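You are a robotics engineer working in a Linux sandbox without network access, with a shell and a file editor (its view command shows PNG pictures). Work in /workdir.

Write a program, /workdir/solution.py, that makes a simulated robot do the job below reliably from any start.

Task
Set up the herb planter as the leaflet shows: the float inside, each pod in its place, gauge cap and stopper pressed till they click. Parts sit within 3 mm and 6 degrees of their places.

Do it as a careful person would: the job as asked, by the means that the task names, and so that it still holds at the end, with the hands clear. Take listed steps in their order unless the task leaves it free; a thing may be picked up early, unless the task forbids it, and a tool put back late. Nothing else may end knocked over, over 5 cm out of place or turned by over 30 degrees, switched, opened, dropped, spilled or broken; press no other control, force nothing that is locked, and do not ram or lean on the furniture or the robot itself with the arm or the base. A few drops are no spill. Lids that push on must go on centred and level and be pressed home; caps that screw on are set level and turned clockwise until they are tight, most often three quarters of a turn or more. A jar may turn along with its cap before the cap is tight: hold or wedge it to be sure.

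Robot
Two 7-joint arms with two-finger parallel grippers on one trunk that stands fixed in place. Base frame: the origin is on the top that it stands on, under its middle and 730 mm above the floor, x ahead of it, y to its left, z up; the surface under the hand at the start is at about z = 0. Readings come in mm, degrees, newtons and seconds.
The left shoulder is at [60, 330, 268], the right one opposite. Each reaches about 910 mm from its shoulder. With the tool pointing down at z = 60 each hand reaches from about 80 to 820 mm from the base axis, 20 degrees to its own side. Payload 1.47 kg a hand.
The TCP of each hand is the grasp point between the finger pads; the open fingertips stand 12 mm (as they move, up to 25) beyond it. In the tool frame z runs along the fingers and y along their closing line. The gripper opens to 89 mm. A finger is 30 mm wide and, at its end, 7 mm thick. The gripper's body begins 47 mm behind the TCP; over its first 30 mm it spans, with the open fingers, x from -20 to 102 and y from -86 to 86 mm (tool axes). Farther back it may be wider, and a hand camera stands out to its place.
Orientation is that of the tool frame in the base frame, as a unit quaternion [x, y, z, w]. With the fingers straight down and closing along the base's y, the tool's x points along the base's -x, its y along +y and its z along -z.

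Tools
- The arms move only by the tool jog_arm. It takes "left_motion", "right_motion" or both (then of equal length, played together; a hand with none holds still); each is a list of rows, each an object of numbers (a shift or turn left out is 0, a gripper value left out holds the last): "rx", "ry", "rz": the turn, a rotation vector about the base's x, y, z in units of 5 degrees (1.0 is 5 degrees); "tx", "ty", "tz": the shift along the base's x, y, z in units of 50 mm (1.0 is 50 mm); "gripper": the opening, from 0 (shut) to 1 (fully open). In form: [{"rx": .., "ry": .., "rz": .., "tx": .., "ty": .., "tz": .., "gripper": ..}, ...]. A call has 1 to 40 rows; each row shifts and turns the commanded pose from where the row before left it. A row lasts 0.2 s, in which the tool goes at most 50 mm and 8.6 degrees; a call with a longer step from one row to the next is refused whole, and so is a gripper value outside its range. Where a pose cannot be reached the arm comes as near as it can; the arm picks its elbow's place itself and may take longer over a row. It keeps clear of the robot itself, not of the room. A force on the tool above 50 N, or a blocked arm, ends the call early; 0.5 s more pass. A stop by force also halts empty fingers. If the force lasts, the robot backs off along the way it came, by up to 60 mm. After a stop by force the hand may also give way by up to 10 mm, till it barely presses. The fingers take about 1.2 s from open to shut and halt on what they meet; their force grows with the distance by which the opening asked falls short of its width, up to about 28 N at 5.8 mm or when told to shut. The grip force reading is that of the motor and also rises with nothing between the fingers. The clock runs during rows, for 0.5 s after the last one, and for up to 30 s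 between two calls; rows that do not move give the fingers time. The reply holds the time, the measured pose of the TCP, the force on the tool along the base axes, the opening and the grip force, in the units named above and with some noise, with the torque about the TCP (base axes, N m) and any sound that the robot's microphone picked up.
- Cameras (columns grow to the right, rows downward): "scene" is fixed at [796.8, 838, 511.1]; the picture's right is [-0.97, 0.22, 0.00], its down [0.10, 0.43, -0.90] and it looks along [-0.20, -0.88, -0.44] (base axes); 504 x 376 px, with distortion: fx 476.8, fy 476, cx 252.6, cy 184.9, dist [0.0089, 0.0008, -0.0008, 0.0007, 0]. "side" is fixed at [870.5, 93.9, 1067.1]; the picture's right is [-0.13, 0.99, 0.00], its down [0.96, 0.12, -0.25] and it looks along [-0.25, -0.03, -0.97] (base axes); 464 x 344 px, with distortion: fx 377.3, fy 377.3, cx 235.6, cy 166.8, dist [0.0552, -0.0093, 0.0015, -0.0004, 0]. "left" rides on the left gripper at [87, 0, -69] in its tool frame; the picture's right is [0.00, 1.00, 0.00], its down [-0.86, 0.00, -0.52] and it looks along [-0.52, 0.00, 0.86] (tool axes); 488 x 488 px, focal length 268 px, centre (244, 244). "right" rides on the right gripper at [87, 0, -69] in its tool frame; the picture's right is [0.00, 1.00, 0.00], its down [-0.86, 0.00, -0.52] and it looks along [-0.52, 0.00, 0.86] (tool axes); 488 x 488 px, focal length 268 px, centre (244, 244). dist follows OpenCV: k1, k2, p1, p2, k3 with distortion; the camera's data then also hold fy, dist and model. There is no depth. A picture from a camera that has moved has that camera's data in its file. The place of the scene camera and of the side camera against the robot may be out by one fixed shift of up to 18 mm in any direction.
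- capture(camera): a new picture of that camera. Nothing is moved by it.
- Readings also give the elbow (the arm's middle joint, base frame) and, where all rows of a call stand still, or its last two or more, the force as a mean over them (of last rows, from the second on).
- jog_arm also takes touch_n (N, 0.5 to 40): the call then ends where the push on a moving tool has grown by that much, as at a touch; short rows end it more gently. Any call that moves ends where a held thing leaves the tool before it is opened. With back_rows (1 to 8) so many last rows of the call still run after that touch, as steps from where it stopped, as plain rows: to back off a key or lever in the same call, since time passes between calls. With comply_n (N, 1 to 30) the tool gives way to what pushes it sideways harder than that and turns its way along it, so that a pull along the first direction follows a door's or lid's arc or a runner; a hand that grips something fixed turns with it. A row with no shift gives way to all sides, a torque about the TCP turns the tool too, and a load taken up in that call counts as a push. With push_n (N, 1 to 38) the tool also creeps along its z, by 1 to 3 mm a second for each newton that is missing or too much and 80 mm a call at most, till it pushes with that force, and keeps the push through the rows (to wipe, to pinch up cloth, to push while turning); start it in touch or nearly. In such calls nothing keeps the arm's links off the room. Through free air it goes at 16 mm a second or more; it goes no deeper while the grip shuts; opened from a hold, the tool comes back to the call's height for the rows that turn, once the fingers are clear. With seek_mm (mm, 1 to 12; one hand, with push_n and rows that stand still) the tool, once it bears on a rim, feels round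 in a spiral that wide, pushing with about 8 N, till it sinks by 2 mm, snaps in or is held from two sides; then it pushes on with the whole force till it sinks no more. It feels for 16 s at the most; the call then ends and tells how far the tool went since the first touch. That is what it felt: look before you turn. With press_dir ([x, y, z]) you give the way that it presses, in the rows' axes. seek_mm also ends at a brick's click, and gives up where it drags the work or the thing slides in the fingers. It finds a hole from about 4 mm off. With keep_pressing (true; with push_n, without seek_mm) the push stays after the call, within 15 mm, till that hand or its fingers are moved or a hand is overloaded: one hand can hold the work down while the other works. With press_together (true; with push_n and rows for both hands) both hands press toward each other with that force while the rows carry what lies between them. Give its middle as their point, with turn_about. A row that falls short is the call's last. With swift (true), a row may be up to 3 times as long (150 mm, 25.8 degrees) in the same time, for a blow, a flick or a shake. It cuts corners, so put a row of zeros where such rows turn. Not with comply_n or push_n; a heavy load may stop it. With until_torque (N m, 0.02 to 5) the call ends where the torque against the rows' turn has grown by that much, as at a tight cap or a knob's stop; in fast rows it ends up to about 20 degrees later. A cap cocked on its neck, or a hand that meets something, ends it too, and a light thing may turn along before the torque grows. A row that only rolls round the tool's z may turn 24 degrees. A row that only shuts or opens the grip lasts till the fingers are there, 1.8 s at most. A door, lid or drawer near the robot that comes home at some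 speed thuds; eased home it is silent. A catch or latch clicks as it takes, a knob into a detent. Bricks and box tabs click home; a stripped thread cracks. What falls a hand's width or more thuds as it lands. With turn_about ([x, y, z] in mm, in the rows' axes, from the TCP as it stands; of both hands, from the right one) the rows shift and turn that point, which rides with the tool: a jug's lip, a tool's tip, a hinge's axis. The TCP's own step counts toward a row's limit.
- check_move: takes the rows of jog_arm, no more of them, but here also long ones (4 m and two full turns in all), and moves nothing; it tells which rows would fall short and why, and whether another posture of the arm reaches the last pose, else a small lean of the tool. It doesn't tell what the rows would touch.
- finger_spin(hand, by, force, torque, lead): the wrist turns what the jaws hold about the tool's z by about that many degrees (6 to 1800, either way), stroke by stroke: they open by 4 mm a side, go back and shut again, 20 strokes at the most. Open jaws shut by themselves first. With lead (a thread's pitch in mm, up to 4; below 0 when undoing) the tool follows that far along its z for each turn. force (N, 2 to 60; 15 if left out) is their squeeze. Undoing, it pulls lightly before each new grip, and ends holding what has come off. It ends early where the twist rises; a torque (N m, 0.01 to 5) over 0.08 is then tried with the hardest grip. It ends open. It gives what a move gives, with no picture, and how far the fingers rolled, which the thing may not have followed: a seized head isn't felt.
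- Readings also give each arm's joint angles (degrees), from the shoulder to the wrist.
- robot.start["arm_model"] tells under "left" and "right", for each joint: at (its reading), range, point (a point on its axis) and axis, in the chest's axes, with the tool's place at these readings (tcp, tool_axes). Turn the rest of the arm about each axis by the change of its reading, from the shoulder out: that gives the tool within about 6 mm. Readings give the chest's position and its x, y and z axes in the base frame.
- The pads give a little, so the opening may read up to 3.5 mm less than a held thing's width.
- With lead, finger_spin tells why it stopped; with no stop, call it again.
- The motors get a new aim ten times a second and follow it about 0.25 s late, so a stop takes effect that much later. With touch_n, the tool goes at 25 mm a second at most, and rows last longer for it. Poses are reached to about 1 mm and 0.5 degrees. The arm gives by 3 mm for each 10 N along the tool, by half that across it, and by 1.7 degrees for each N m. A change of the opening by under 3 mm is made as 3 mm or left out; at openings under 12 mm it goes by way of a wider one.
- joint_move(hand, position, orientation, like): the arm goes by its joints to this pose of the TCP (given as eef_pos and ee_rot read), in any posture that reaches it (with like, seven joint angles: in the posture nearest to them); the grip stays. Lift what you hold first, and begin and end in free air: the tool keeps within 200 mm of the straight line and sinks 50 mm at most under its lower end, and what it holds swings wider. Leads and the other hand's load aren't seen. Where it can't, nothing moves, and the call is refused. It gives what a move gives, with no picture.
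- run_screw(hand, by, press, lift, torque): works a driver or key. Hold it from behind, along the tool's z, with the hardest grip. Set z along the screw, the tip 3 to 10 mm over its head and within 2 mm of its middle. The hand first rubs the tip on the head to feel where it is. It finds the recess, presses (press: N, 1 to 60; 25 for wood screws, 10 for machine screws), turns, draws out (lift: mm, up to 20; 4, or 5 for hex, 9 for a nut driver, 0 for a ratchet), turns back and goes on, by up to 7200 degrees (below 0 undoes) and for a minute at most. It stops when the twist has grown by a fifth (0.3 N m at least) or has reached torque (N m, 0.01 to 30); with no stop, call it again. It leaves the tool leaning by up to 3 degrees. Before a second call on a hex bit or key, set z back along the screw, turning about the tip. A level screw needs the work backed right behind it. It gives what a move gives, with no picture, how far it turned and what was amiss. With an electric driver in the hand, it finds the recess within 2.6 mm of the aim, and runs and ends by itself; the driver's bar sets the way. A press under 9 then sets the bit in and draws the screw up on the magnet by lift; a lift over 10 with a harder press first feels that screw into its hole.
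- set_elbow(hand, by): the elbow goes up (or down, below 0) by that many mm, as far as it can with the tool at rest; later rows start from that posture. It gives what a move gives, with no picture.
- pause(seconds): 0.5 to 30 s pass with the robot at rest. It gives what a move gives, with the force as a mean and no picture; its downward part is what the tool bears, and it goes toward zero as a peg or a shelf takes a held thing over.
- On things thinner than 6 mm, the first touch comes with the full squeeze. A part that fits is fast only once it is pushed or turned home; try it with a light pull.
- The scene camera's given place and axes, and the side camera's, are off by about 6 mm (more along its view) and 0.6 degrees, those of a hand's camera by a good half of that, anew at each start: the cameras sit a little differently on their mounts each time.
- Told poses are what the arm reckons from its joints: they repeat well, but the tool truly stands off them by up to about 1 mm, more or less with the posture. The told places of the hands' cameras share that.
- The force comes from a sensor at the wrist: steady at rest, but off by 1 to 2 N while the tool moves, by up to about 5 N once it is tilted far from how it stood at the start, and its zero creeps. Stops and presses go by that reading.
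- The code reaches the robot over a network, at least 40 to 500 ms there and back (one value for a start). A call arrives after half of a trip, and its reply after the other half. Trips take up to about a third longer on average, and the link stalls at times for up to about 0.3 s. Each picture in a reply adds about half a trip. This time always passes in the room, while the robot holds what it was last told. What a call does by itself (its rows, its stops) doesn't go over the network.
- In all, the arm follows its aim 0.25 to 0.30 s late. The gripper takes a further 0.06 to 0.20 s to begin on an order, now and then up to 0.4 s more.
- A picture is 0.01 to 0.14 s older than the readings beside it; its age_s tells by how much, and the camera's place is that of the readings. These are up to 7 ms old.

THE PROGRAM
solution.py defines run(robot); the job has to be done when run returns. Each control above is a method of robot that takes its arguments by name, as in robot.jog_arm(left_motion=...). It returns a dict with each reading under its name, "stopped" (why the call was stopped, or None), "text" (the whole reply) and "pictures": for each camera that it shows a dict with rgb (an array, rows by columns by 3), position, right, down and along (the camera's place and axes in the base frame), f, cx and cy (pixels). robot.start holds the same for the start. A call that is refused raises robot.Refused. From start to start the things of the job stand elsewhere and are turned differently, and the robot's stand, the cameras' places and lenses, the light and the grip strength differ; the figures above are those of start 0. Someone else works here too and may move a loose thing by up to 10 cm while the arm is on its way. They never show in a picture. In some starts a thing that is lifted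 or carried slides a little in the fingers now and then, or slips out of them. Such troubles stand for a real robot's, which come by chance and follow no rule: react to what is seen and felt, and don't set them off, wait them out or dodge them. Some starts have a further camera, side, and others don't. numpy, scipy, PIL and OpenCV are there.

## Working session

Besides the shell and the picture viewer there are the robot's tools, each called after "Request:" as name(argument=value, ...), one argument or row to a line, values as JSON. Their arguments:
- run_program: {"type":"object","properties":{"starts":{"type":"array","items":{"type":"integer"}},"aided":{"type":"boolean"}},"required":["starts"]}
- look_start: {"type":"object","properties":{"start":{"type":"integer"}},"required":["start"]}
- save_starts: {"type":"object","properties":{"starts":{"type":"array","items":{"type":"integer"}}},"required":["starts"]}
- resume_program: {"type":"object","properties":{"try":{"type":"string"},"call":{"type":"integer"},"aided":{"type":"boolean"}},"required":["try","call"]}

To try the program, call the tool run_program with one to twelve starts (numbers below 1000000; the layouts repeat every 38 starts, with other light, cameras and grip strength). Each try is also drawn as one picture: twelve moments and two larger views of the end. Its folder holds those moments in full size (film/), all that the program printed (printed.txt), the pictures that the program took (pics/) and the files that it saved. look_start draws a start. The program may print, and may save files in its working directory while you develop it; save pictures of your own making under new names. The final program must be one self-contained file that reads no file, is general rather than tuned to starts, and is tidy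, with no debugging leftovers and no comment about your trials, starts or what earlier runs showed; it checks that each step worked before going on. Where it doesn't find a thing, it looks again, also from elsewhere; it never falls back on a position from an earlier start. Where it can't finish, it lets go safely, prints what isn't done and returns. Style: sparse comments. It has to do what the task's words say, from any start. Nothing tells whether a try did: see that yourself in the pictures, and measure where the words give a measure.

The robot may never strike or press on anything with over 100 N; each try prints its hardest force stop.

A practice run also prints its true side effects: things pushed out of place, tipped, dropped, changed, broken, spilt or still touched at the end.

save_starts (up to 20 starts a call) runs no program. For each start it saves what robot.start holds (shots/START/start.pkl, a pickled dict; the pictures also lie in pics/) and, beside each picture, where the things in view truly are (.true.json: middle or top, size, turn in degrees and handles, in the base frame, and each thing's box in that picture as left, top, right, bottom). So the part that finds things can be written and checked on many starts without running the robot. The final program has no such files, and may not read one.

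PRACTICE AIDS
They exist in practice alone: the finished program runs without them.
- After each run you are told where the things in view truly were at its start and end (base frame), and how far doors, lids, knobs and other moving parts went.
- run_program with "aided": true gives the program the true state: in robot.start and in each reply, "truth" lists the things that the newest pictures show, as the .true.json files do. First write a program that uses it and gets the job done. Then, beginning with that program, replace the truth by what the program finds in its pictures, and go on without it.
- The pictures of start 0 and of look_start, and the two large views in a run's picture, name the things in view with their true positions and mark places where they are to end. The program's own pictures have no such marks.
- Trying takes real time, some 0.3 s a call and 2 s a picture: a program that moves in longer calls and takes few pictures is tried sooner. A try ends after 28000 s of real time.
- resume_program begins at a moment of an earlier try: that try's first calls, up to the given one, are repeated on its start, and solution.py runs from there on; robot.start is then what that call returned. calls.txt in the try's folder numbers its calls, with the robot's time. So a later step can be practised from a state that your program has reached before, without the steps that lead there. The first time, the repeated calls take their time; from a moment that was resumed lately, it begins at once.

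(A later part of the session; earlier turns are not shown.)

View /workdir/tmp/a.png

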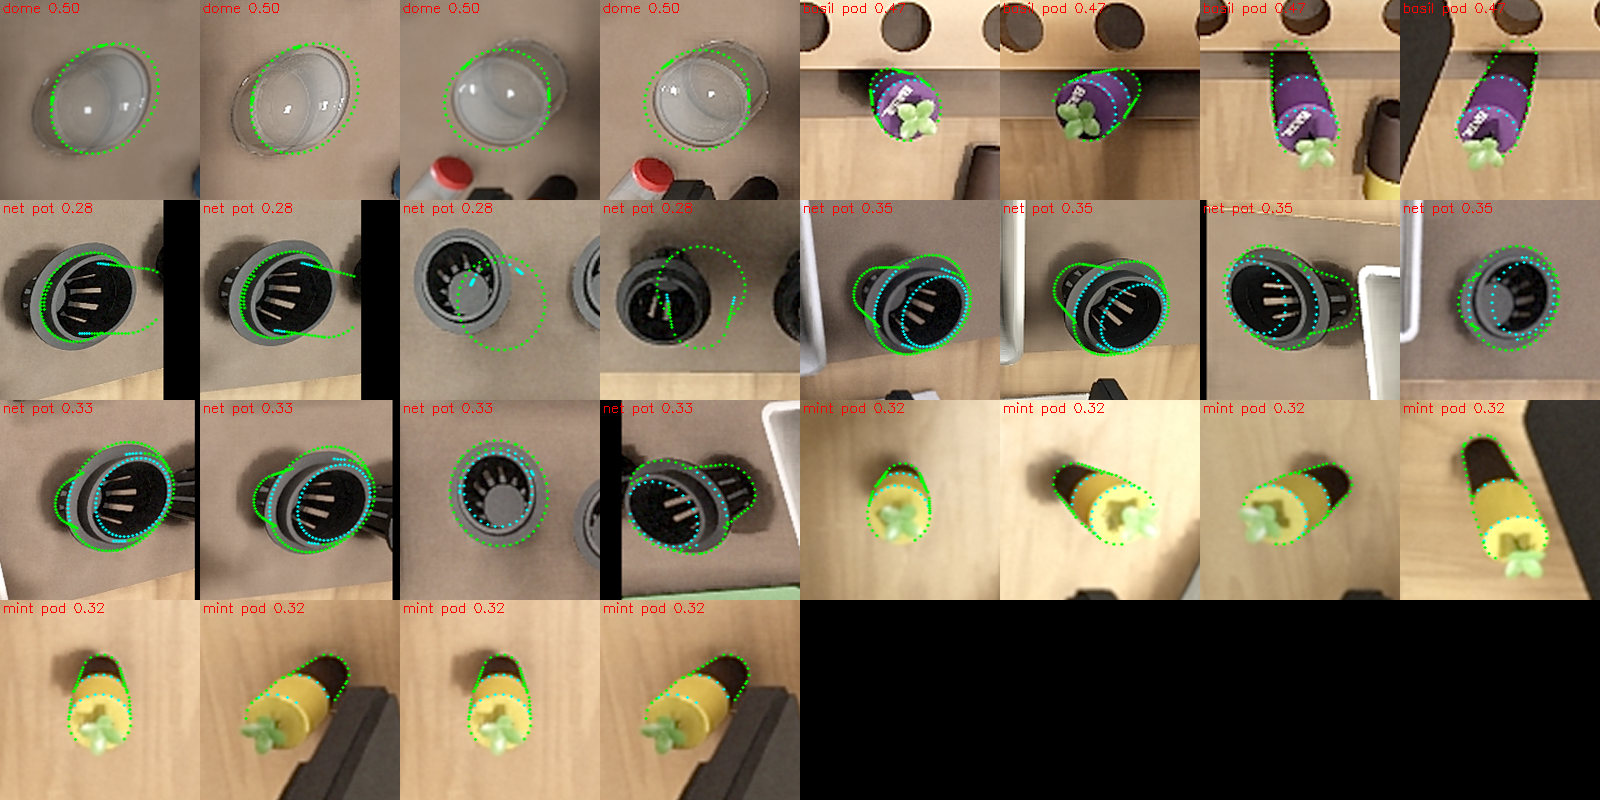

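```bash
cd /workdir; wc -l src/*.py dev/*.py; cat build.sh; cat src/a_shapes.py
```

```text
   297 src/a_shapes.py
   255 src/b_vision.py
   176 src/c_arms.py
   265 src/d_scene.py
   251 src/e_plan.py
   310 src/f_job.py
    35 dev/ba.py
    27 dev/base.py
    24 dev/e1.py
    28 dev/e2.py
    33 dev/e3.py
    18 dev/e4.py
    50 dev/e5.py
    20 dev/e6.py
    23 dev/kin.py
    15 dev/mont.py
    58 dev/off.py
    10 dev/prep.py
    13 dev/rect.py
    15 dev/see.py
     9 dev/show.py
    58 dev/tune.py
    22 dev/util.py
    88 dev/wrap.py
    42 dev/x.py
  2142 total
#!/bin/sh
# ./build.sh [dev]
cd /workdir; cat src/[a-z]_*.py > solution.py; [ "$1" = dev ] && cat dev/wrap.py >> solution.py; python -m py_compile solution.py && wc -l solution.py; rm -rf __pycache__
"""Sets up the herb planter: float, deck, gauge cap, stopper, net pots, pods and domes.

The hand cameras find every part by fitting its outline. Lengths are in mm, angles in degrees.
"""
import functools
import itertools
from collections import namedtuple

import cv2
import numpy as np
from scipy.spatial.transform import Rotation

EX, EY, EZ = np.eye(3)
ALL = np.eye(3)


# ---------------------------------------------------------------- geometry

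def unit(v):
    return v / np.maximum(np.linalg.norm(v, axis=-1, keepdims=True), 1e-9)


def turn(rotvec):
    return Rotation.from_rotvec(rotvec, degrees=True).as_matrix()


def turn_of(R):
    return Rotation.from_matrix(R).as_rotvec(degrees=True)


def angle(a, b):
    return np.degrees(np.arccos(np.clip(np.dot(unit(a), unit(b)), -1, 1)))


def swing(a, b):
    """The shortest turn that takes direction a to direction b."""
    axis = np.cross(a, b)
    if np.linalg.norm(axis) < 1e-6:
        axis = np.cross(a, EX if abs(a[0]) < 0.9 else EY)
    return turn(unit(axis) * angle(a, b))


def ramp(x, zero, one):
    return np.clip((x - zero) / (one - zero), 0, 1)


def grid(*axes):
    return np.stack(np.meshgrid(*axes, indexing='ij'), -1).astype(float)


class Pose:
    def __init__(self, p=(0, 0, 0), R=ALL):
        self.p, self.R = np.array(p, float), np.array(R, float)

    def __matmul__(self, other):
        return Pose(self.apply(other.p), self.R @ other.R)

    @property
    def inverse(self):
        return Pose(-self.p @ self.R, self.R.T)

    @property
    def axis(self):
        return self.R[:, 2]

    def apply(self, X):
        return np.asarray(X, float) @ self.R.T + self.p

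    def local(self, X):
        return (np.asarray(X, float) - self.p) @ self.R

    def shifted(self, d):
        return Pose(self.p + d, self.R)

    def turned(self, R, about):
        return Pose(R @ (self.p - about) + about, R @ self.R)


def flat(x, y, z, yaw=0):
    return Pose((x, y, z), turn(EZ * yaw))


def ray_span(origin, rays, low, high):
    """Where rays enter and leave a box, in multiples of their length."""
    inverse = 1 / np.where(abs(rays) < 1e-9, 1e-9, rays)
    a, b = (low - origin) * inverse, (high - origin) * inverse
    return np.minimum(a, b).max(-1), np.maximum(a, b).min(-1)


class Sweep:
    """A profile of (radius, height, colour of the face that ends there), led round a point or a rectangle."""

    def __init__(self, *profile, at=(0, 0), half=(0, 0), solid=True):
        self.corners = np.array([c[:2] for c in profile], float)
        self.colours = [c[2] if len(c) > 2 else None for c in profile[1:]]
        self.along = unit(np.diff(self.corners, axis=0))
        self.normals = self.along[:, ::-1] * [1, -1]
        self.at, self.half, self.solid = np.array(at, float), np.array(half, float), solid
        reach = self.half + self.corners[:, 0].max()
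        self.low = np.r_[self.at - reach, self.corners[:, 1].min()]
        self.high = np.r_[self.at + reach, self.corners[:, 1].max()]
        if solid:
            section = self.corners.copy()
            section[section[:, 0] == 0, 0] = -200
            self.start = np.array([-self.half.min(), self.low[2] - 10])
            self.end = self.corners.max(0) + 10
            cells = grid(*[np.arange(a, b + 1) for a, b in zip(self.start, self.end)])
            self.table = -np.array([[cv2.pointPolygonTest(section.astype('f4'), tuple(c), True) for c in row]
                                    for row in cells], 'f4')

    def distance(self, X):
        d = abs(X[..., :2] - self.at) - self.half
        radius = np.linalg.norm(np.maximum(d, 0), axis=-1) + np.minimum(d.max(-1), 0)
        place = np.stack([radius, X[..., 2]], -1)
        inside = np.clip(place, self.start, self.end - 1)
        return sample(self.table, (inside - self.start)[..., ::-1]) + np.linalg.norm(place - inside, axis=-1)

    def loop(self, radius, step):
        """Points of the path that the profile is led round, and the outward direction at each."""
        n = 4 * int(np.clip(radius * 1.6 / step, 2, 24))
        a = (np.arange(n) + 0.5) * 2 * np.pi / n
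        out = np.c_[np.cos(a), np.sin(a)]
        base, outs = [np.sign(out) * self.half], [out]
        for k, sign in itertools.product((0, 1), (1, -1)):
            run = np.arange(step - self.half[1 - k], self.half[1 - k], 2 * step)
            outs.append(np.tile(np.eye(2)[k] * sign, (len(run), 1)))
            base.append(outs[-1] * self.half + np.outer(run, np.eye(2)[1 - k]))
        return np.pad(np.vstack(base) + self.at, ((0, 0), (0, 1))), np.pad(np.vstack(outs), ((0, 0), (0, 1)))

    def surface(self, step):
        points = [grid(*[np.arange(-h, h + 1, 2 * step) for h in self.half], [self.corners[-1, 1]]).reshape(-1, 3)
                  [:None if self.half.any() else 0] + np.r_[self.at, 0]]
        for a, b in zip(self.corners, self.corners[1:]):
            for r, z in np.linspace(a, b, int(np.linalg.norm(b - a) / step) + 1, endpoint=False):
                base, out = self.loop(r, step / 2 if self.half.any() else step)
                points.append(base + out * r + EZ * z)
        return np.vstack(points)

    def edges(self, eye, step):
        """Yields (points, tangents, outward directions, inner colour, outer colour) as seen from eye."""
        for k in range(1, len(self.corners) - 1):
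            (r, z), before, after = self.corners[k], self.colours[k - 1], self.colours[k]
            base, out = self.loop(r, step)
            X, T = base + out * r + EZ * z, np.cross(EZ, out)
            na, nb, across = (out * v[0] + EZ * v[1] for v in (self.normals[k - 1], self.normals[k],
                                                              self.along[k - 1] + self.along[k]))
            a, b = ((n * (eye - X)).sum(1) > 0 for n in (na, nb))
            if self.along[k] @ self.normals[k - 1] < 0:
                for seen, colour in ((a & ~b, before), (b & ~a, after)):
                    yield X[seen], T[seen], (na + nb)[seen], colour, None
            if before != after or self.along[k] @ self.along[k - 1] < 0.1:
                yield X[a & b], T[a & b], across[a & b], before, after
        if self.half.any():
            return
        offset = eye - np.r_[self.at, 0]
        for k, ((r, z), (nr, nz)) in enumerate(zip(self.corners, self.normals)):
            cosine = (nr * r + nz * (z - offset[2])) / (nr * np.hypot(*offset[:2]) + 1e-9)
            if nr < 0.05 or abs(cosine) >= 1:
                continue
            n = max(1, int(np.linalg.norm(self.corners[k + 1] - (r, z)) / step))
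            rz = (r, z) + np.outer((np.arange(n) + 0.5) / n, self.corners[k + 1] - (r, z))
            for a in np.arctan2(offset[1], offset[0]) + np.array([1, -1]) * np.arccos(cosine):
                out = np.array([np.cos(a), np.sin(a), 0])
                T, O = (np.tile(out * v[0] + EZ * v[1], (n, 1)) for v in (self.along[k], (nr, nz)))
                yield np.r_[self.at, 0] + rz[:, :1] * out + rz[:, 1:] * EZ, T, O, self.colours[k], None


def sample(image, uv, how=cv2.INTER_LINEAR):
    """The image's values at (column, row) places of any array shape."""
    places = uv.reshape(-1, 2).astype('f4')
    n = len(places)
    places = np.concatenate([places, np.zeros((256 - n % 256, 2), 'f4')]).reshape(-1, 256, 2)
    values = cv2.remap(image, places, None, how, borderMode=cv2.BORDER_REPLICATE)
    return values.reshape(-1, *image.shape[2:])[:n].reshape(uv.shape[:-1] + image.shape[2:])


class Shape:
    def __init__(self, name, *sweeps):
        self.name, self.sweeps = name, sweeps
        self.solids, self.holes = [s for s in sweeps if s.solid], [s for s in sweeps if not s.solid]
        self.low = np.min([s.low for s in self.solids], 0)
        self.high = np.max([s.high for s in self.solids], 0)
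        self.middle = (self.low + self.high) / 2
        self.size = np.linalg.norm(self.high - self.middle)
        self.clear = any('glass' in s.colours for s in sweeps)
        self.cloud = np.vstack([s.surface(6) for s in self.solids])

    def distance(self, X):
        within = [s.corners[:, 0].min() - np.linalg.norm(X[..., :2] - s.at, axis=-1) for s in self.holes]
        return np.max([np.min([s.distance(X) for s in self.solids], 0)] + within, 0)

    def blocks(self, origin, rays, near, far):
        """Which rays pass through the shape between these multiples of their length."""
        enter, leave = ray_span(origin, rays, self.low, self.high)
        enter, leave = np.maximum(enter, near), np.minimum(leave, far)
        hit = enter < leave
        if hit.any():
            t = enter[hit, None] + (leave - enter)[hit, None] * np.linspace(0.02, 0.98, 28)
            hit[hit] = self.distance(origin + rays[hit, None] * t[..., None]).min(1) < -0.35
        return hit


class Part(Shape):
    """Something to be set in.

    mark: the colour, height and radius of the patch that it is found by.
    tilts: the angles at which it can rest.
    hold: for setting it in, the fingertips' height on it, its width there and the hand's greatest lean.
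    pinch: for turning it over, the height at which it is taken and its width there.
    """

    def __init__(self, name, *sweeps, hold, tilts=(0,), mark=None, pinch=None):
        super().__init__(name, *sweeps)
        self.mark, self.tilts, self.hold, self.pinch = mark, tilts, hold, pinch


class Thing:
    def __init__(self, shape, pose, quality=0.0):
        self.shape, self.pose, self.quality = shape, pose, quality

    @property
    def middle(self):
        return self.pose.apply(self.shape.middle)

    @property
    def tilt(self):
        return angle(self.pose.axis, EZ)

    @property
    def cloud(self):
        return self.pose.apply(self.shape.cloud)

    def at(self, pose):
        return Thing(self.shape, pose)

    def distance(self, X):
        return self.shape.distance(self.pose.local(X))


# ---------------------------------------------------------------- the kit

GAUGE_AT, FILLER_AT, WELLS_AT, RACK_AT = (-108, 22), (-108, -20), ((-52, 0), (18, 0), (88, 0)), (295, 105)
MAT_TOP, RACK_TOP, TANK_FLOOR, TANK_TOP, DECK_TOP = 8, 24, 5, 60, 12


def hole(at, radius, top=DECK_TOP, colour='green'):
    return Sweep((radius + 3, top), (radius, top, colour), (radius, top - 0.3, colour), (radius + 3, top - 0.3),
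                 at=at, solid=False)


def pod(name, colour):
    return Part(name, Sweep((0, 0), (10.5, 0, 'black'), (11.8, 2, 'black'), (16, 39.7, 'black'), (16.4, 39.8, 'black'),
                            (16.5, 63.3, colour), (0, 63.3, colour)),
                Sweep((0, 63), (1.5, 63), (1.5, 72), (12, 74), (12, 78), (0, 78)),
                mark=(colour, 52, 15), tilts=(0, 84), hold=(54, 33, 12), pinch=(51, 33))


MAT = Shape('mat', Sweep((0, 0), (15, 0), (15, MAT_TOP, 'mat'), (0, MAT_TOP, 'mat'), half=(405, 150)))
RACK = Shape('rack', Sweep((0, 0), (1, 0), (1, RACK_TOP, 'wood'), (0, RACK_TOP, 'wood'), at=RACK_AT, half=(89, 24)),
             *[hole(np.add(RACK_AT, (u, 0)), 14, RACK_TOP, 'wood') for u in (-60, 0, 60)])
LEAFLET = Shape('leaflet', Sweep((0, -4), (1, -4), (1, 0), (0, 0, 'white'), at=(0, 148), half=(209, 147)))
TANK = Shape('tank', Sweep((0, 0), (6, 0), (7.9, 3.3), (7.9, TANK_TOP, 'white'), (4.2, TANK_TOP, 'white'),
                           (4.2, TANK_FLOOR), (0, TANK_FLOOR), half=(127, 42)))
RING = Shape('ring', Sweep((16.3, 5), (16.3, 15), (13.5, 14, 'white'), (13.5, 5, 'white'), at=GAUGE_AT))
DECK = Part('deck', Sweep((0, 8), (1, 8), (1, 0), (3.2, 0), (3.2, 8), (8.15, 11.6), (8.2, DECK_TOP, 'green'),
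                          (0, DECK_TOP, 'green'), half=(127, 42)),
            Sweep((9, DECK_TOP), (9, 19.5), (5.4, 20, 'green'), (5.4, DECK_TOP, 'black'), at=GAUGE_AT),
            hole(FILLER_AT, 11.5), *[hole(at, 21.4) for at in WELLS_AT], hold=(2.5, 39, 8))
FLOAT = Part('float', Sweep((0, 0), (10.5, 0, 'cream'), (11.9, 1.6, 'cream'), (12, 28.3, 'cream'), (10, 30.3, 'cream'),
                            (2.7, 30.4, 'cream'), (2.85, 77, 'red'), (1.9, 79.4, 'red'), (0, 80, 'red')),
             mark=('cream', 16, 12), tilts=(0, 90), hold=(60, 6, 25), pinch=(22, 24))
CAP = Part('gauge cap', Sweep((0, 0), (13.1, 0.3, 'glass'), (13, 30.4, 'glass'), (13, 32, 'red'), (11.3, 33.8, 'red'),
                              (0, 34, 'red')),
           mark=('red', 32, 8), tilts=(0, 90, 180), hold=(14, 26, 25), pinch=(22, 26))
STOPPER = Part('stopper', Sweep((0, 0), (10, 0, 'blue'), (11.3, 1.3, 'blue'), (11.3, 5.5, 'blue'), (14.7, 5.5, 'blue'),
                                (14.7, 19.3, 'blue'), (13.2, 21, 'blue'), (0, 21, 'blue')),
               mark=('blue', 13, 13), tilts=(0, 90, 180), hold=(8.5, 30, 16), pinch=(13, 30))
POT = Part('net pot', Sweep((0, 0), (15.3, 0, 'black'), (21.2, 42, 'black'), (27.1, 44.5, 'black'), (27, 44.9, 'black'),
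                            (21.5, 45.5, 'black'), (20.4, 55, 'black'), (18.2, 55, 'black'), (13.5, 4), (0, 4)),
           mark=('black', 38, 21), tilts=(0, 75, 180), hold=(47, 42, 8), pinch=(44, 54))
DOME = Part('dome', Sweep((23, 0), (25.5, 0, 'glass'), (25.1, 4, 'glass'), (25.4, 36, 'glass'), (22.7, 43, 'glass'),
                          (18, 46.8, 'glass'), (9.4, 50.2, 'glass'), (0, 51, 'glass')),
            mark=('glass', 26, 22), tilts=(0, 90, 180), hold=(14, 50, 25), pinch=(24, 50))
PODS = [pod('basil pod', 'purple'), pod('mint pod', 'yellow'), pod('thyme pod', 'orange')]
TOPS = {MAT: MAT_TOP, RACK: RACK_TOP, TANK: TANK_FLOOR, DECK: DECK_TOP}

# Where a part sits on the tank, and how far above that it begins to pass what it fits into or over.
Step = namedtuple('Step', 'part at height entry')
DECK_STEP = 1


def assembly(pods):
    return [Step(FLOAT, GAUGE_AT, TANK_FLOOR, 10), Step(DECK, (0, 0), 52, 26),
            Step(CAP, GAUGE_AT, 64, 21), Step(STOPPER, FILLER_AT, 58, 6),
            *[Step(POT, at, 22, 42) for at in WELLS_AT],
            *[Step(part, at, 26, 51) for part, at in zip(pods, WELLS_AT)],
            *[Step(DOME, at, 67, 37) for at in WELLS_AT]]
```

```bash
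cd /workdir; cat src/b_vision.py src/c_arms.py
```

```text
# ---------------------------------------------------------------- the gripper's shape

def fingertip(width):
    """How far the fingertips stand beyond the TCP at this opening."""
    return float(np.interp(width, (0, 20, 40, 60, 75, 89), (23.7, 24.2, 23.2, 20.3, 16.6, 11.6)))


@functools.lru_cache(maxsize=256)
def gripper_boxes(width):
    """Low and high corners, in the tool frame, of boxes that make up the hand; the fingers come first."""
    tip, w = fingertip(width), width / 2
    link = np.interp(width, (0, 30, 60, 89), (51, 64, 75, 85))
    one_side = [((-15, w, tip - 8), (15, w + 7, tip)), ((-15, w, tip - 40), (15, w + 13, tip - 8)),
                ((-14, w, tip - 54), (14, w + 19, tip - 38)), ((-9, w, tip - 66), (9, (w + 19 + link) / 2, tip - 50)),
                ((-9, w, -82), (9, link, tip - 60))]
    boxes = []
    for (x0, y0, z0), (x1, y1, z1) in one_side:
        boxes += [((x0, y0, z0), (x1, y1, z1)), ((x0, -y1, z0), (x1, -y0, z1))]
    boxes += [((-27, -50, -85), (27, 50, -47)), ((-36, -50, -150), (36, 50, -85)), ((-58, -18, -121), (-30, 18, -84)),
              ((36, -14, -125), (80, 14, -88)), ((76, -16, -102), (103, 16, -65)), ((-44, -52, -200), (44, 52, -150))]
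    return np.array(boxes, float)


# ---------------------------------------------------------------- pictures

HUES = {'green': (-130, 22, 0.22), 'yellow': (-85, 14, 0.45), 'orange': (-46, 12, 0.55), 'red': (-5, 16, 0.45),
        'purple': (52, 25, 0.25), 'blue': (150, 25, 0.18)}
MAT_CHROMA = np.array([0.155, -0.16])
FLAT = (8, 8, 0.01, 0.001, 0.001, 8)


class Camera:
    """A hand camera's deviation from its told place, and its colour cast."""

    def __init__(self):
        self.mount, self.cast = Pose(), np.array([0.025, -0.04])


class Picture:
    def __init__(self, data, camera, tool, width):
        self.camera, self.tool, self.width = camera, tool, width
        axes = np.array([data['right'], data['down'], data['along']]).T
        self.told = Pose(data['position'], Rotation.from_matrix(axes).as_matrix())
        self.f, self.centre = data['f'], np.array([data['cx'], data['cy']]) - 0.5
        rgb = np.asarray(data['rgb'], 'f4')
        self.size = np.array(rgb.shape[1::-1])
        smooth = cv2.GaussianBlur(rgb, (0, 0), 0.7)
        self.slopes = [cv2.Sobel(smooth, cv2.CV_32F, k, 1 - k, scale=1 / 8) for k in (1, 0)]
        self.level = cv2.GaussianBlur(rgb.mean(2), (0, 0), 4) + 20
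        log = np.log(cv2.GaussianBlur(rgb, (0, 0), 1.0) + 4)
        self.chroma, self.light = log[..., ::2] - log[..., 1:2], log.mean(2)
        self.maps = {}

    @property
    def pose(self):
        return self.told @ self.camera.mount

    def project(self, X):
        Y = self.pose.local(X)
        return self.centre + self.f * Y[..., :2] / np.maximum(Y[..., 2:], 1)

    def hand_depth(self):
        """At half the resolution, how far along its view the camera sees its own hand."""
        if self.maps.get('mount') is not self.camera.mount:
            lens = self.tool.inverse @ self.pose
            uv = grid(np.arange(self.size[1] // 2, self.size[1], 2), np.arange(0, self.size[0], 2))[..., ::-1]
            rays = np.dstack([(uv - self.centre) / self.f, np.ones(uv.shape[:2])]) @ lens.R.T
            depth = np.full(self.size[::-1] // 2, 1e6, 'f4')
            lower = depth[len(depth) - len(rays):]
            for low, high in gripper_boxes(self.width)[:11] + [[-1, -0.3, -1], [1, 0.3, 1]]:
                enter, leave = ray_span(lens.p, rays, low, high)
                lower[:] = np.where((enter < leave) & (leave > 0), np.minimum(lower, enter), lower)
            depth[int(0.88 * len(depth)):] = 0
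            self.maps.update(mount=self.camera.mount, hand=depth)
        return self.maps['hand']

    def shows(self, X, others=()):
        """Which points lie in the frame and are hidden neither by the hand nor by the other things."""
        uv, eye = self.project(X), self.pose.p
        seen = ((uv > 4) & (uv < self.size - 5)).all(-1)
        rays = X[seen] - eye
        free = rays @ self.pose.axis < sample(self.hand_depth(), uv[seen] / 2, cv2.INTER_NEAREST)
        for other in others:
            if not other.shape.clear:
                free &= ~other.shape.blocks(other.pose.local(eye), rays @ other.pose.R, 0, 0.99)
        seen[seen] = free
        return seen

    def likeness(self, colour):
        """For each pixel, from 0 to 1, how well it matches this colour."""
        if colour not in self.maps:
            a, b = (self.chroma - self.camera.cast.astype('f4')).transpose(2, 0, 1)
            hue, strength = np.degrees(np.arctan2(b, a)), np.hypot(a, b)
            brown = (a * MAT_CHROMA[0] + b * MAT_CHROMA[1]) / (MAT_CHROMA @ MAT_CHROMA)
            if colour in HUES:
                middle, spread, least = HUES[colour]
                off = abs((hue - middle + 180) % 360 - 180)
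                like = ramp(off, 1.6 * spread, 0.7 * spread) * ramp(strength, 0.7 * least, 1.25 * least)
            elif colour == 'black':
                like = ramp(self.light + 0.5 * np.clip(brown, 0, 1), 5.0, 3.3) * ramp(strength, 0.7, 0.4)
            elif colour == 'white':
                like = ramp(strength, 0.16, 0.07) * ramp(self.light, 4.0, 4.8)
            elif colour == 'glass':
                like = ramp(brown, 1.0, 0.45) * ramp(strength, 0.35, 0.25) * ramp(self.light, 3.3, 3.9)
            elif colour == 'cream':
                like = ramp(np.hypot(a - 0.03, (b + 0.15) / 2), 0.13, 0.05) * ramp(self.light, 3.6, 4.4)
            elif colour == 'mat':
                like = ramp(np.hypot(a - MAT_CHROMA[0], b - MAT_CHROMA[1]), 0.10, 0.05)
            else:
                like = ramp(abs(hue + 58), 22, 12) * ramp(strength, 0.24, 0.30)
            self.maps[colour] = like.astype('f4')
        return self.maps[colour]


def colour_at(pictures, colour, X, others=()):
    """The mean likeness to a colour at points in space, over the pictures that show them."""
    total, count = np.zeros(X.shape[:-1]), np.zeros(X.shape[:-1])
    for picture in pictures:
        seen = picture.shows(X, others)
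        total[seen] += sample(picture.likeness(colour), picture.project(X[seen]))
        count += seen
    return total / np.maximum(count, 1), count


class Outline:
    """The edges of a thing that a picture should show."""

    def __init__(self, thing, picture, others=(), spacing=3.0):
        self.picture, shape, pose = picture, thing.shape, thing.pose
        eye = pose.local(picture.pose.p)
        step = spacing * np.linalg.norm(eye - shape.middle) / picture.f
        runs = [run for sweep in shape.sweeps for run in sweep.edges(eye, step) if run[3]]
        X, T, O = (np.vstack([run[k] for run in runs]) for k in range(3))
        inner, outer = (np.concatenate([[run[k] or ''] * len(run[0]) for run in runs]) for k in (3, 4))
        keep = picture.shows(pose.apply(X), others)
        self.share = keep.mean()
        rays = X - eye
        keep &= ~shape.blocks(eye, rays, 0, 0.99)
        before_itself = shape.blocks(eye, rays + unit(O) * step / 2, 1.01, 3) & (outer == '') & (inner != 'red')
        self.X, self.inner = pose.apply(X[keep]), inner[keep]
        self.crease = (before_itself | (inner == outer))[keep]
        self.uv = picture.project(self.X)
        tangent, outward = (picture.project(self.X + V[keep] @ pose.R.T * 0.1) - self.uv for V in (T, O))
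        self.normal = unit(tangent[:, ::-1] * [1, -1])
        self.normal *= np.where((self.normal * outward).sum(1) < 0, -1, 1)[:, None]
        self.faint = np.where(np.isin(self.inner, ('glass', 'yellow')), 0.018, 0.04)[:, None]

    def evidence(self, uv, how=cv2.INTER_LINEAR):
        """For places (edge point, trial): the contrast across the edge, and how much it looks like this edge."""
        picture, normal = self.picture, self.normal[:, None]
        gx, gy = (sample(slope, uv, how) for slope in picture.slopes)
        across = ((gx * normal[..., :1] + gy * normal[..., 1:]) ** 2).mean(-1)
        aligned = across / ((gx ** 2 + gy ** 2).mean(-1) + 1e-6)
        relative = across / sample(picture.level, uv) ** 2
        like = np.full(across.shape, 0.35)
        for colour in set(self.inner):
            own = (self.inner == colour) & ~self.crease
            inside, outside = (sample(picture.likeness(colour), uv[own] + normal[own] * s) for s in (-2.2, 2.2))
            like[own] = np.clip(0.1 + 0.3 * inside + 1.8 * (inside - outside), 0.08, 1)
        return np.sqrt(across), relative / (relative + self.faint ** 2) * aligned ** 2 * like

    def peaks(self, reach):
        """Offsets along the normals at which the picture has edges, and the weight of each."""
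        steps = np.arange(-reach - 1, reach + 1.1, 0.5)
        contrast, weight = self.evidence(self.uv[:, None] + self.normal[:, None] * steps[:, None], cv2.INTER_CUBIC)
        before, here, after = contrast[:, :-2], contrast[:, 1:-1], contrast[:, 2:]
        strongest = cv2.dilate(contrast, np.ones((1, 13), 'u1'))[:, 1:-1] if len(contrast) else here
        top = (here > before) & (here >= after)
        fine = np.clip(0.25 * (after - before) / np.maximum(2 * here - before - after, 1e-6), -0.3, 0.3)
        return steps[1:-1] + fine, weight[:, 1:-1] * top * np.minimum(1, 1.6 * here / (strongest + 1e-6)) ** 2

    def motion(self, about):
        """How each edge point moves along its normal, in pixels, with a shift and a turn about a point."""
        camera = self.picture.pose
        Y = camera.local(self.X)
        g = np.c_[self.normal, -(self.normal * Y[:, :2]).sum(1) / Y[:, 2]] * self.picture.f / Y[:, 2:] @ camera.R.T
        return np.c_[g, np.cross(self.X - about, g) * np.pi / 180]


def solve(J, offsets, weights, prior, so_far, spreads):
    """The robust step that brings edge points onto picture edges, and how well each point then matches."""
    step = np.zeros(J.shape[1])
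    for spread in spreads:
        miss = offsets - (J @ step)[:, None]
        w = weights * np.exp(-0.5 * (miss / spread) ** 2)
        total = w.sum(1)
        pull = (w * miss).sum(1) / (total + 1e-9)
        trust = total / (total + 0.25) / (4 * spread ** 2)
        step += np.linalg.solve((J.T * trust) @ J + np.diag(prior ** -2.0),
                                J.T @ (trust * pull) - (so_far + step) / prior ** 2)
    miss = offsets - (J @ step)[:, None]
    return step, np.minimum(1, (weights * np.exp(-0.5 * (miss / 1.2) ** 2)).sum(1))


def moved(thing, step, frame):
    return thing.pose.turned(turn(frame @ step[3:]), thing.middle).shifted(frame @ step[:3])


def fit(thing, pictures, prior, others=(), frame=ALL, reaches=(5, 3, 2)):
    """Refines a pose; prior gives its spread along and about the frame's axes."""
    thing, prior, total = thing.at(thing.pose), np.maximum(prior, 1e-3), np.zeros(6)
    for reach in reaches:
        outlines = [o for o in (Outline(thing, picture, others) for picture in pictures) if len(o.X) > 8]
        if not outlines:
            return thing
        J = np.vstack([o.motion(thing.middle) for o in outlines]) @ np.kron(np.eye(2), frame)
        offsets, weights = (np.vstack(part) for part in zip(*[o.peaks(reach + 1) for o in outlines]))
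        step, match = solve(J, offsets, weights, prior, total, np.geomspace(reach * 0.5, reach * 0.33, 5))
        thing.pose, total = moved(thing, step, frame), total + step
    crease = np.concatenate([o.crease for o in outlines])
    thing.quality = match[~crease].sum() / ((~crease).sum() + 8)
    return thing


def slide(thing, pictures, shifts, others=(), creases=False):
    """The thing moved by whichever of the shifts lays its outline best on the pictures."""
    score, count = np.zeros(len(shifts)), 8
    for picture in pictures:
        outline = Outline(thing, picture, others, spacing=5.0)
        if len(outline.X) > 4:
            used = ~outline.crease | creases
            score += outline.evidence(picture.project(outline.X[:, None] + shifts))[1][used].sum(0)
            count += used.sum()
    return Thing(thing.shape, thing.pose.shifted(shifts[np.argmax(score)]), score.max() / count)


def disc(radius, step, frame=ALL):
    side = np.arange(-(radius // step), radius // step + 1) * step
    shifts = grid(side, side, [0]).reshape(-1, 3)
    return shifts[np.linalg.norm(shifts, axis=1) <= radius + 1e-6] @ frame.T


def calibrate(camera, pictures, things, others):
    """Finds how the camera sits on its mount, together with the places of things that stand flat."""
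    prior = np.r_[[4.0] * 3, [0.5] * 3, np.tile(FLAT, len(things))]
    total = np.zeros(len(prior))
    for reach in (7, 4, 3, 2):
        rows, offsets, weights = [], [], []
        for (k, thing), picture in itertools.product(enumerate(things), pictures):
            outline = Outline(thing, picture, [o for o in others if o is not thing])
            if len(outline.X) > 8:
                J = np.zeros((len(outline.X), len(prior)))
                J[:, :6] = -outline.motion(picture.pose.p) @ np.kron(np.eye(2), picture.pose.R)
                J[:, 6 + 6 * k:12 + 6 * k] = outline.motion(thing.middle)
                for gathered, part in zip((rows, offsets, weights), (J, *outline.peaks(reach + 1))):
                    gathered.append(part)
        step, match = solve(np.vstack(rows), np.vstack(offsets), np.vstack(weights), prior, total,
                            np.geomspace(reach * 0.5, reach * 0.33, 6))
        total += step
        camera.mount = camera.mount @ Pose(step[:3], turn(step[3:6]))
        for k, thing in enumerate(things):
            thing.pose = moved(thing, step[6 + 6 * k:12 + 6 * k], ALL)
    return match.mean()


# ---------------------------------------------------------------- the arms

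OPEN, ELBOW_STRAIGHT = 89, 0.72


class Setback(Exception):
    """A step went wrong in a way that a fresh look and another try may mend."""


def heading(v):
    return np.degrees(np.arctan2(v[..., 1], v[..., 0]))


def wrap(degrees):
    return (degrees + 180) % 360 - 180


def attitude(yaw, lean=0):
    """Fingers down and the camera on the side toward yaw; a lean points the fingers toward that side."""
    return turn(EZ * yaw) @ turn(EY * -lean) @ turn(EX * 180)


class Chain:
    """An arm's kinematics, for many postures at once, in radians."""

    def __init__(self, model, chest):
        self.zero, self.range = np.radians(model['at']), np.radians(model['range'])
        self.points, self.axes = chest.apply(model['point']), unit(np.array(model['axis'])) @ chest.R.T
        self.tool = chest @ Pose(model['tcp'], Rotation.from_matrix(np.array(model['tool_axes']).T).as_matrix())
        self.skews = np.array([np.cross(ALL, axis) for axis in self.axes])

    def forward(self, q):
        d = (q - self.zero)[..., None, None]
        turns = ALL + np.sin(d) * self.skews + (1 - np.cos(d)) * (self.skews @ self.skews)
        R, shift, points, axes = np.tile(ALL, (len(q), 1, 1)), 0, [], []
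        for k in range(7):
            points.append(R @ self.points[k] + shift)
            axes.append(R @ self.axes[k])
            R = R @ turns[:, k]
            shift = points[-1] - R @ self.points[k]
        return R @ self.tool.p + shift, R @ self.tool.R, np.stack(points, 1), np.stack(axes, 1)

    def inverse(self, poses, q, rounds, ease=np.ones(7)):
        """The postures nearest to q for these poses, and which of them are sound."""
        p, R, ease = np.array([pose.p for pose in poses]), np.array([pose.R for pose in poses]), np.array(ease)
        for _ in range(rounds):
            p0, R0, points, axes = self.forward(q)
            miss = np.c_[(p - p0) / 300, Rotation.from_matrix(R @ R0.transpose(0, 2, 1)).as_rotvec()]
            J = np.concatenate([np.cross(axes, p0[:, None] - points) / 300, axes], 2) * ease[:, None]
            step = (J @ np.linalg.solve(J.transpose(0, 2, 1) @ J + 1e-4 * np.eye(6), miss[..., None]))[..., 0] * ease
            q = q + step * np.minimum(1, 0.3 / (abs(step).max(1, keepdims=True) + 1e-9))
        free = ((q > self.range[:, 0] + 0.08) & (q < self.range[:, 1] - 0.08)).all(1)
        return q, free & (np.linalg.norm(miss, axis=1) < 3e-3) & (q[:, 3] > ELBOW_STRAIGHT)

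    def links(self, q):
        """The tool's poses, and the middles of balls, 58 mm in radius, that stand for shoulder, forearm and wrist."""
        p, R, points, axes = self.forward(q)
        shoulder = [points[:, 1] + axes[:, 1] * side for side in (-90, 90)]
        forearm = list(np.linspace(points[:, 3], points[:, 4], 5))
        return [Pose(*pose) for pose in zip(p, R)], np.vstack([*shoulder, *forearm, p - R[..., 2] * 235])


class Arm:
    def __init__(self, robot, readings, side):
        self.robot, self.readings, self.side = robot, readings, side
        self.mirror = 1 if side == 'right' else -1
        chest = Pose(readings['chest position'], Rotation.from_matrix(np.array(readings['chest axes']).T).as_matrix())
        self.chain, self.camera = Chain(readings['arm_model'][side], chest), Camera()
        self.shoulder, self.clicked = self.chain.points[0], False
        self.rest = Pose((400, -450 * self.mirror, 290), attitude(0, 10))

    def reading(self, name):
        return np.array(self.readings[f'{self.side}_{name}'], float)

    @property
    def pose(self):
        return Pose(self.reading('eef_pos'), Rotation.from_quat(self.reading('ee_rot')).as_matrix())

    @property
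    def joints(self):
        return np.radians(self.reading('joint angles'))

    @property
    def width(self):
        return float(self.reading('gripper_width'))

    def twist(self, pose):
        """How far the camera's side is turned from pointing away from the shoulder."""
        return wrap(heading(pose.R[:, 1]) + 90 - heading(pose.p - self.shoulder))

    def postures(self, poses):
        """The plainest postures; the shoulder stays turned inward, which keeps its housing off the leaflet."""
        seeds = [(np.radians(max(15, self.mirror * heading(pose.p - self.shoulder))), 0.5, 0, 1.4, 0, 1.2,
                  -self.mirror * np.radians(self.twist(pose))) for pose in poses]
        q, sound = self.chain.inverse(poses, np.array(seeds), 30, ease=(0.3, 1, 1, 1, 1, 1, 1))
        return q, sound & np.array([self.mirror * pose.p[1] < 260 for pose in poses])

    def leg(self, start, end, pace=1.0):
        """The poses of a straight move, one for each row; the wrist turns the way that keeps it off its stop."""
        spin = self.twist(end) - self.twist(start) + heading(end.p - self.shoulder) - heading(start.p - self.shoulder)
        rest = turn_of(turn(EZ * -spin) @ end.R @ start.R.T)
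        length = max(np.linalg.norm(end.p - start.p) / 45, (abs(spin) + np.linalg.norm(rest)) / 8) / pace
        n = int(np.ceil(length + 0.01))
        return [Pose(start.p + (end.p - start.p) * t, turn(EZ * spin * t) @ turn(rest * t) @ start.R)
                for t in np.arange(1, n + 1) / n]

    def track(self, q, stops):
        """The postures along straight moves through the stops, or None where the arm could not follow."""
        postures = [q[None]]
        for start, end in zip(stops, stops[1:]):
            for pose in self.leg(start, end):
                q, sound = self.chain.inverse([pose], postures[-1], 4)
                if not sound[0]:
                    return None
                postures.append(q)
        return np.vstack(postures)

    def call(self, control, **arguments):
        try:
            reply = getattr(self.robot, control)(**arguments)
        except self.robot.Refused as refusal:
            raise Setback(f'{control} was refused: {refusal}') from None
        self.readings.update(reply)
        self.clicked |= 'snap' in str(reply.get('heard'))
        return reply

    def jog(self, rows, **options):
        return self.call('jog_arm', **{self.side + '_motion': rows}, **options)['stopped']

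    def rows(self, stops, pace):
        rows, last = [], self.pose
        for stop in stops:
            for pose in self.leg(last, stop, pace):
                step = np.r_[(pose.p - last.p) / 50, turn_of(pose.R @ last.R.T) / 5]
                rows.append(dict(zip(('tx', 'ty', 'tz', 'rx', 'ry', 'rz'), step.tolist())))
                last = pose
            rows.append({'tz': 0.0})
        return rows

    def move(self, *stops, pace=1.0, within=2):
        for _ in range(3):
            rows = self.rows(stops, pace) + [{'tz': 0.0}]
            for k in range(0, len(rows), 40):
                if self.jog(rows[k:k + 40]):
                    raise Setback(f'the {self.side} arm stopped: {self.readings["stopped"]}')
            stops = stops[-1:]
            if np.linalg.norm(self.pose.p - stops[0].p) < within:
                return
        raise Setback(f'the {self.side} arm fell short')

    def feel(self, stop, force, pace):
        """Moves toward a pose until something is touched, and tells whether it was."""
        return bool(self.jog(self.rows([stop], pace)[:40], touch_n=force))

    def push(self, force, **options):
        """Presses down; the direction makes up for the arm's uneven give, which would drag the work sideways."""
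        way = unit(-EZ - 0.4 * unit((self.pose.p - self.shoulder) * (1, 1, 0)))
        self.jog([{'tz': 0.0}] * 8, push_n=force, press_dir=way.tolist(), **options)

    def grip(self, width):
        if abs(width - self.width) > 1.5:
            self.jog([{'gripper': float(np.clip(width / OPEN, 0, 1))}])
            self.jog([{'tz': 0.0}])

    def repose(self, pose):
        """Goes to a pose in free air by the joints, ending in the plainest posture."""
        q = np.degrees(self.postures([pose])[0][0])
        if self.call('joint_move', hand=self.side, position=pose.p.tolist(), like=q.tolist(),
                     orientation=Rotation.from_matrix(pose.R).as_quat().tolist())['stopped']:
            raise Setback(f'the {self.side} arm stopped: {self.readings["stopped"]}')

    def look(self):
        data = self.call('capture', camera=self.side)['pictures'][self.side]
        return Picture(data, self.camera, self.pose, self.width)
```

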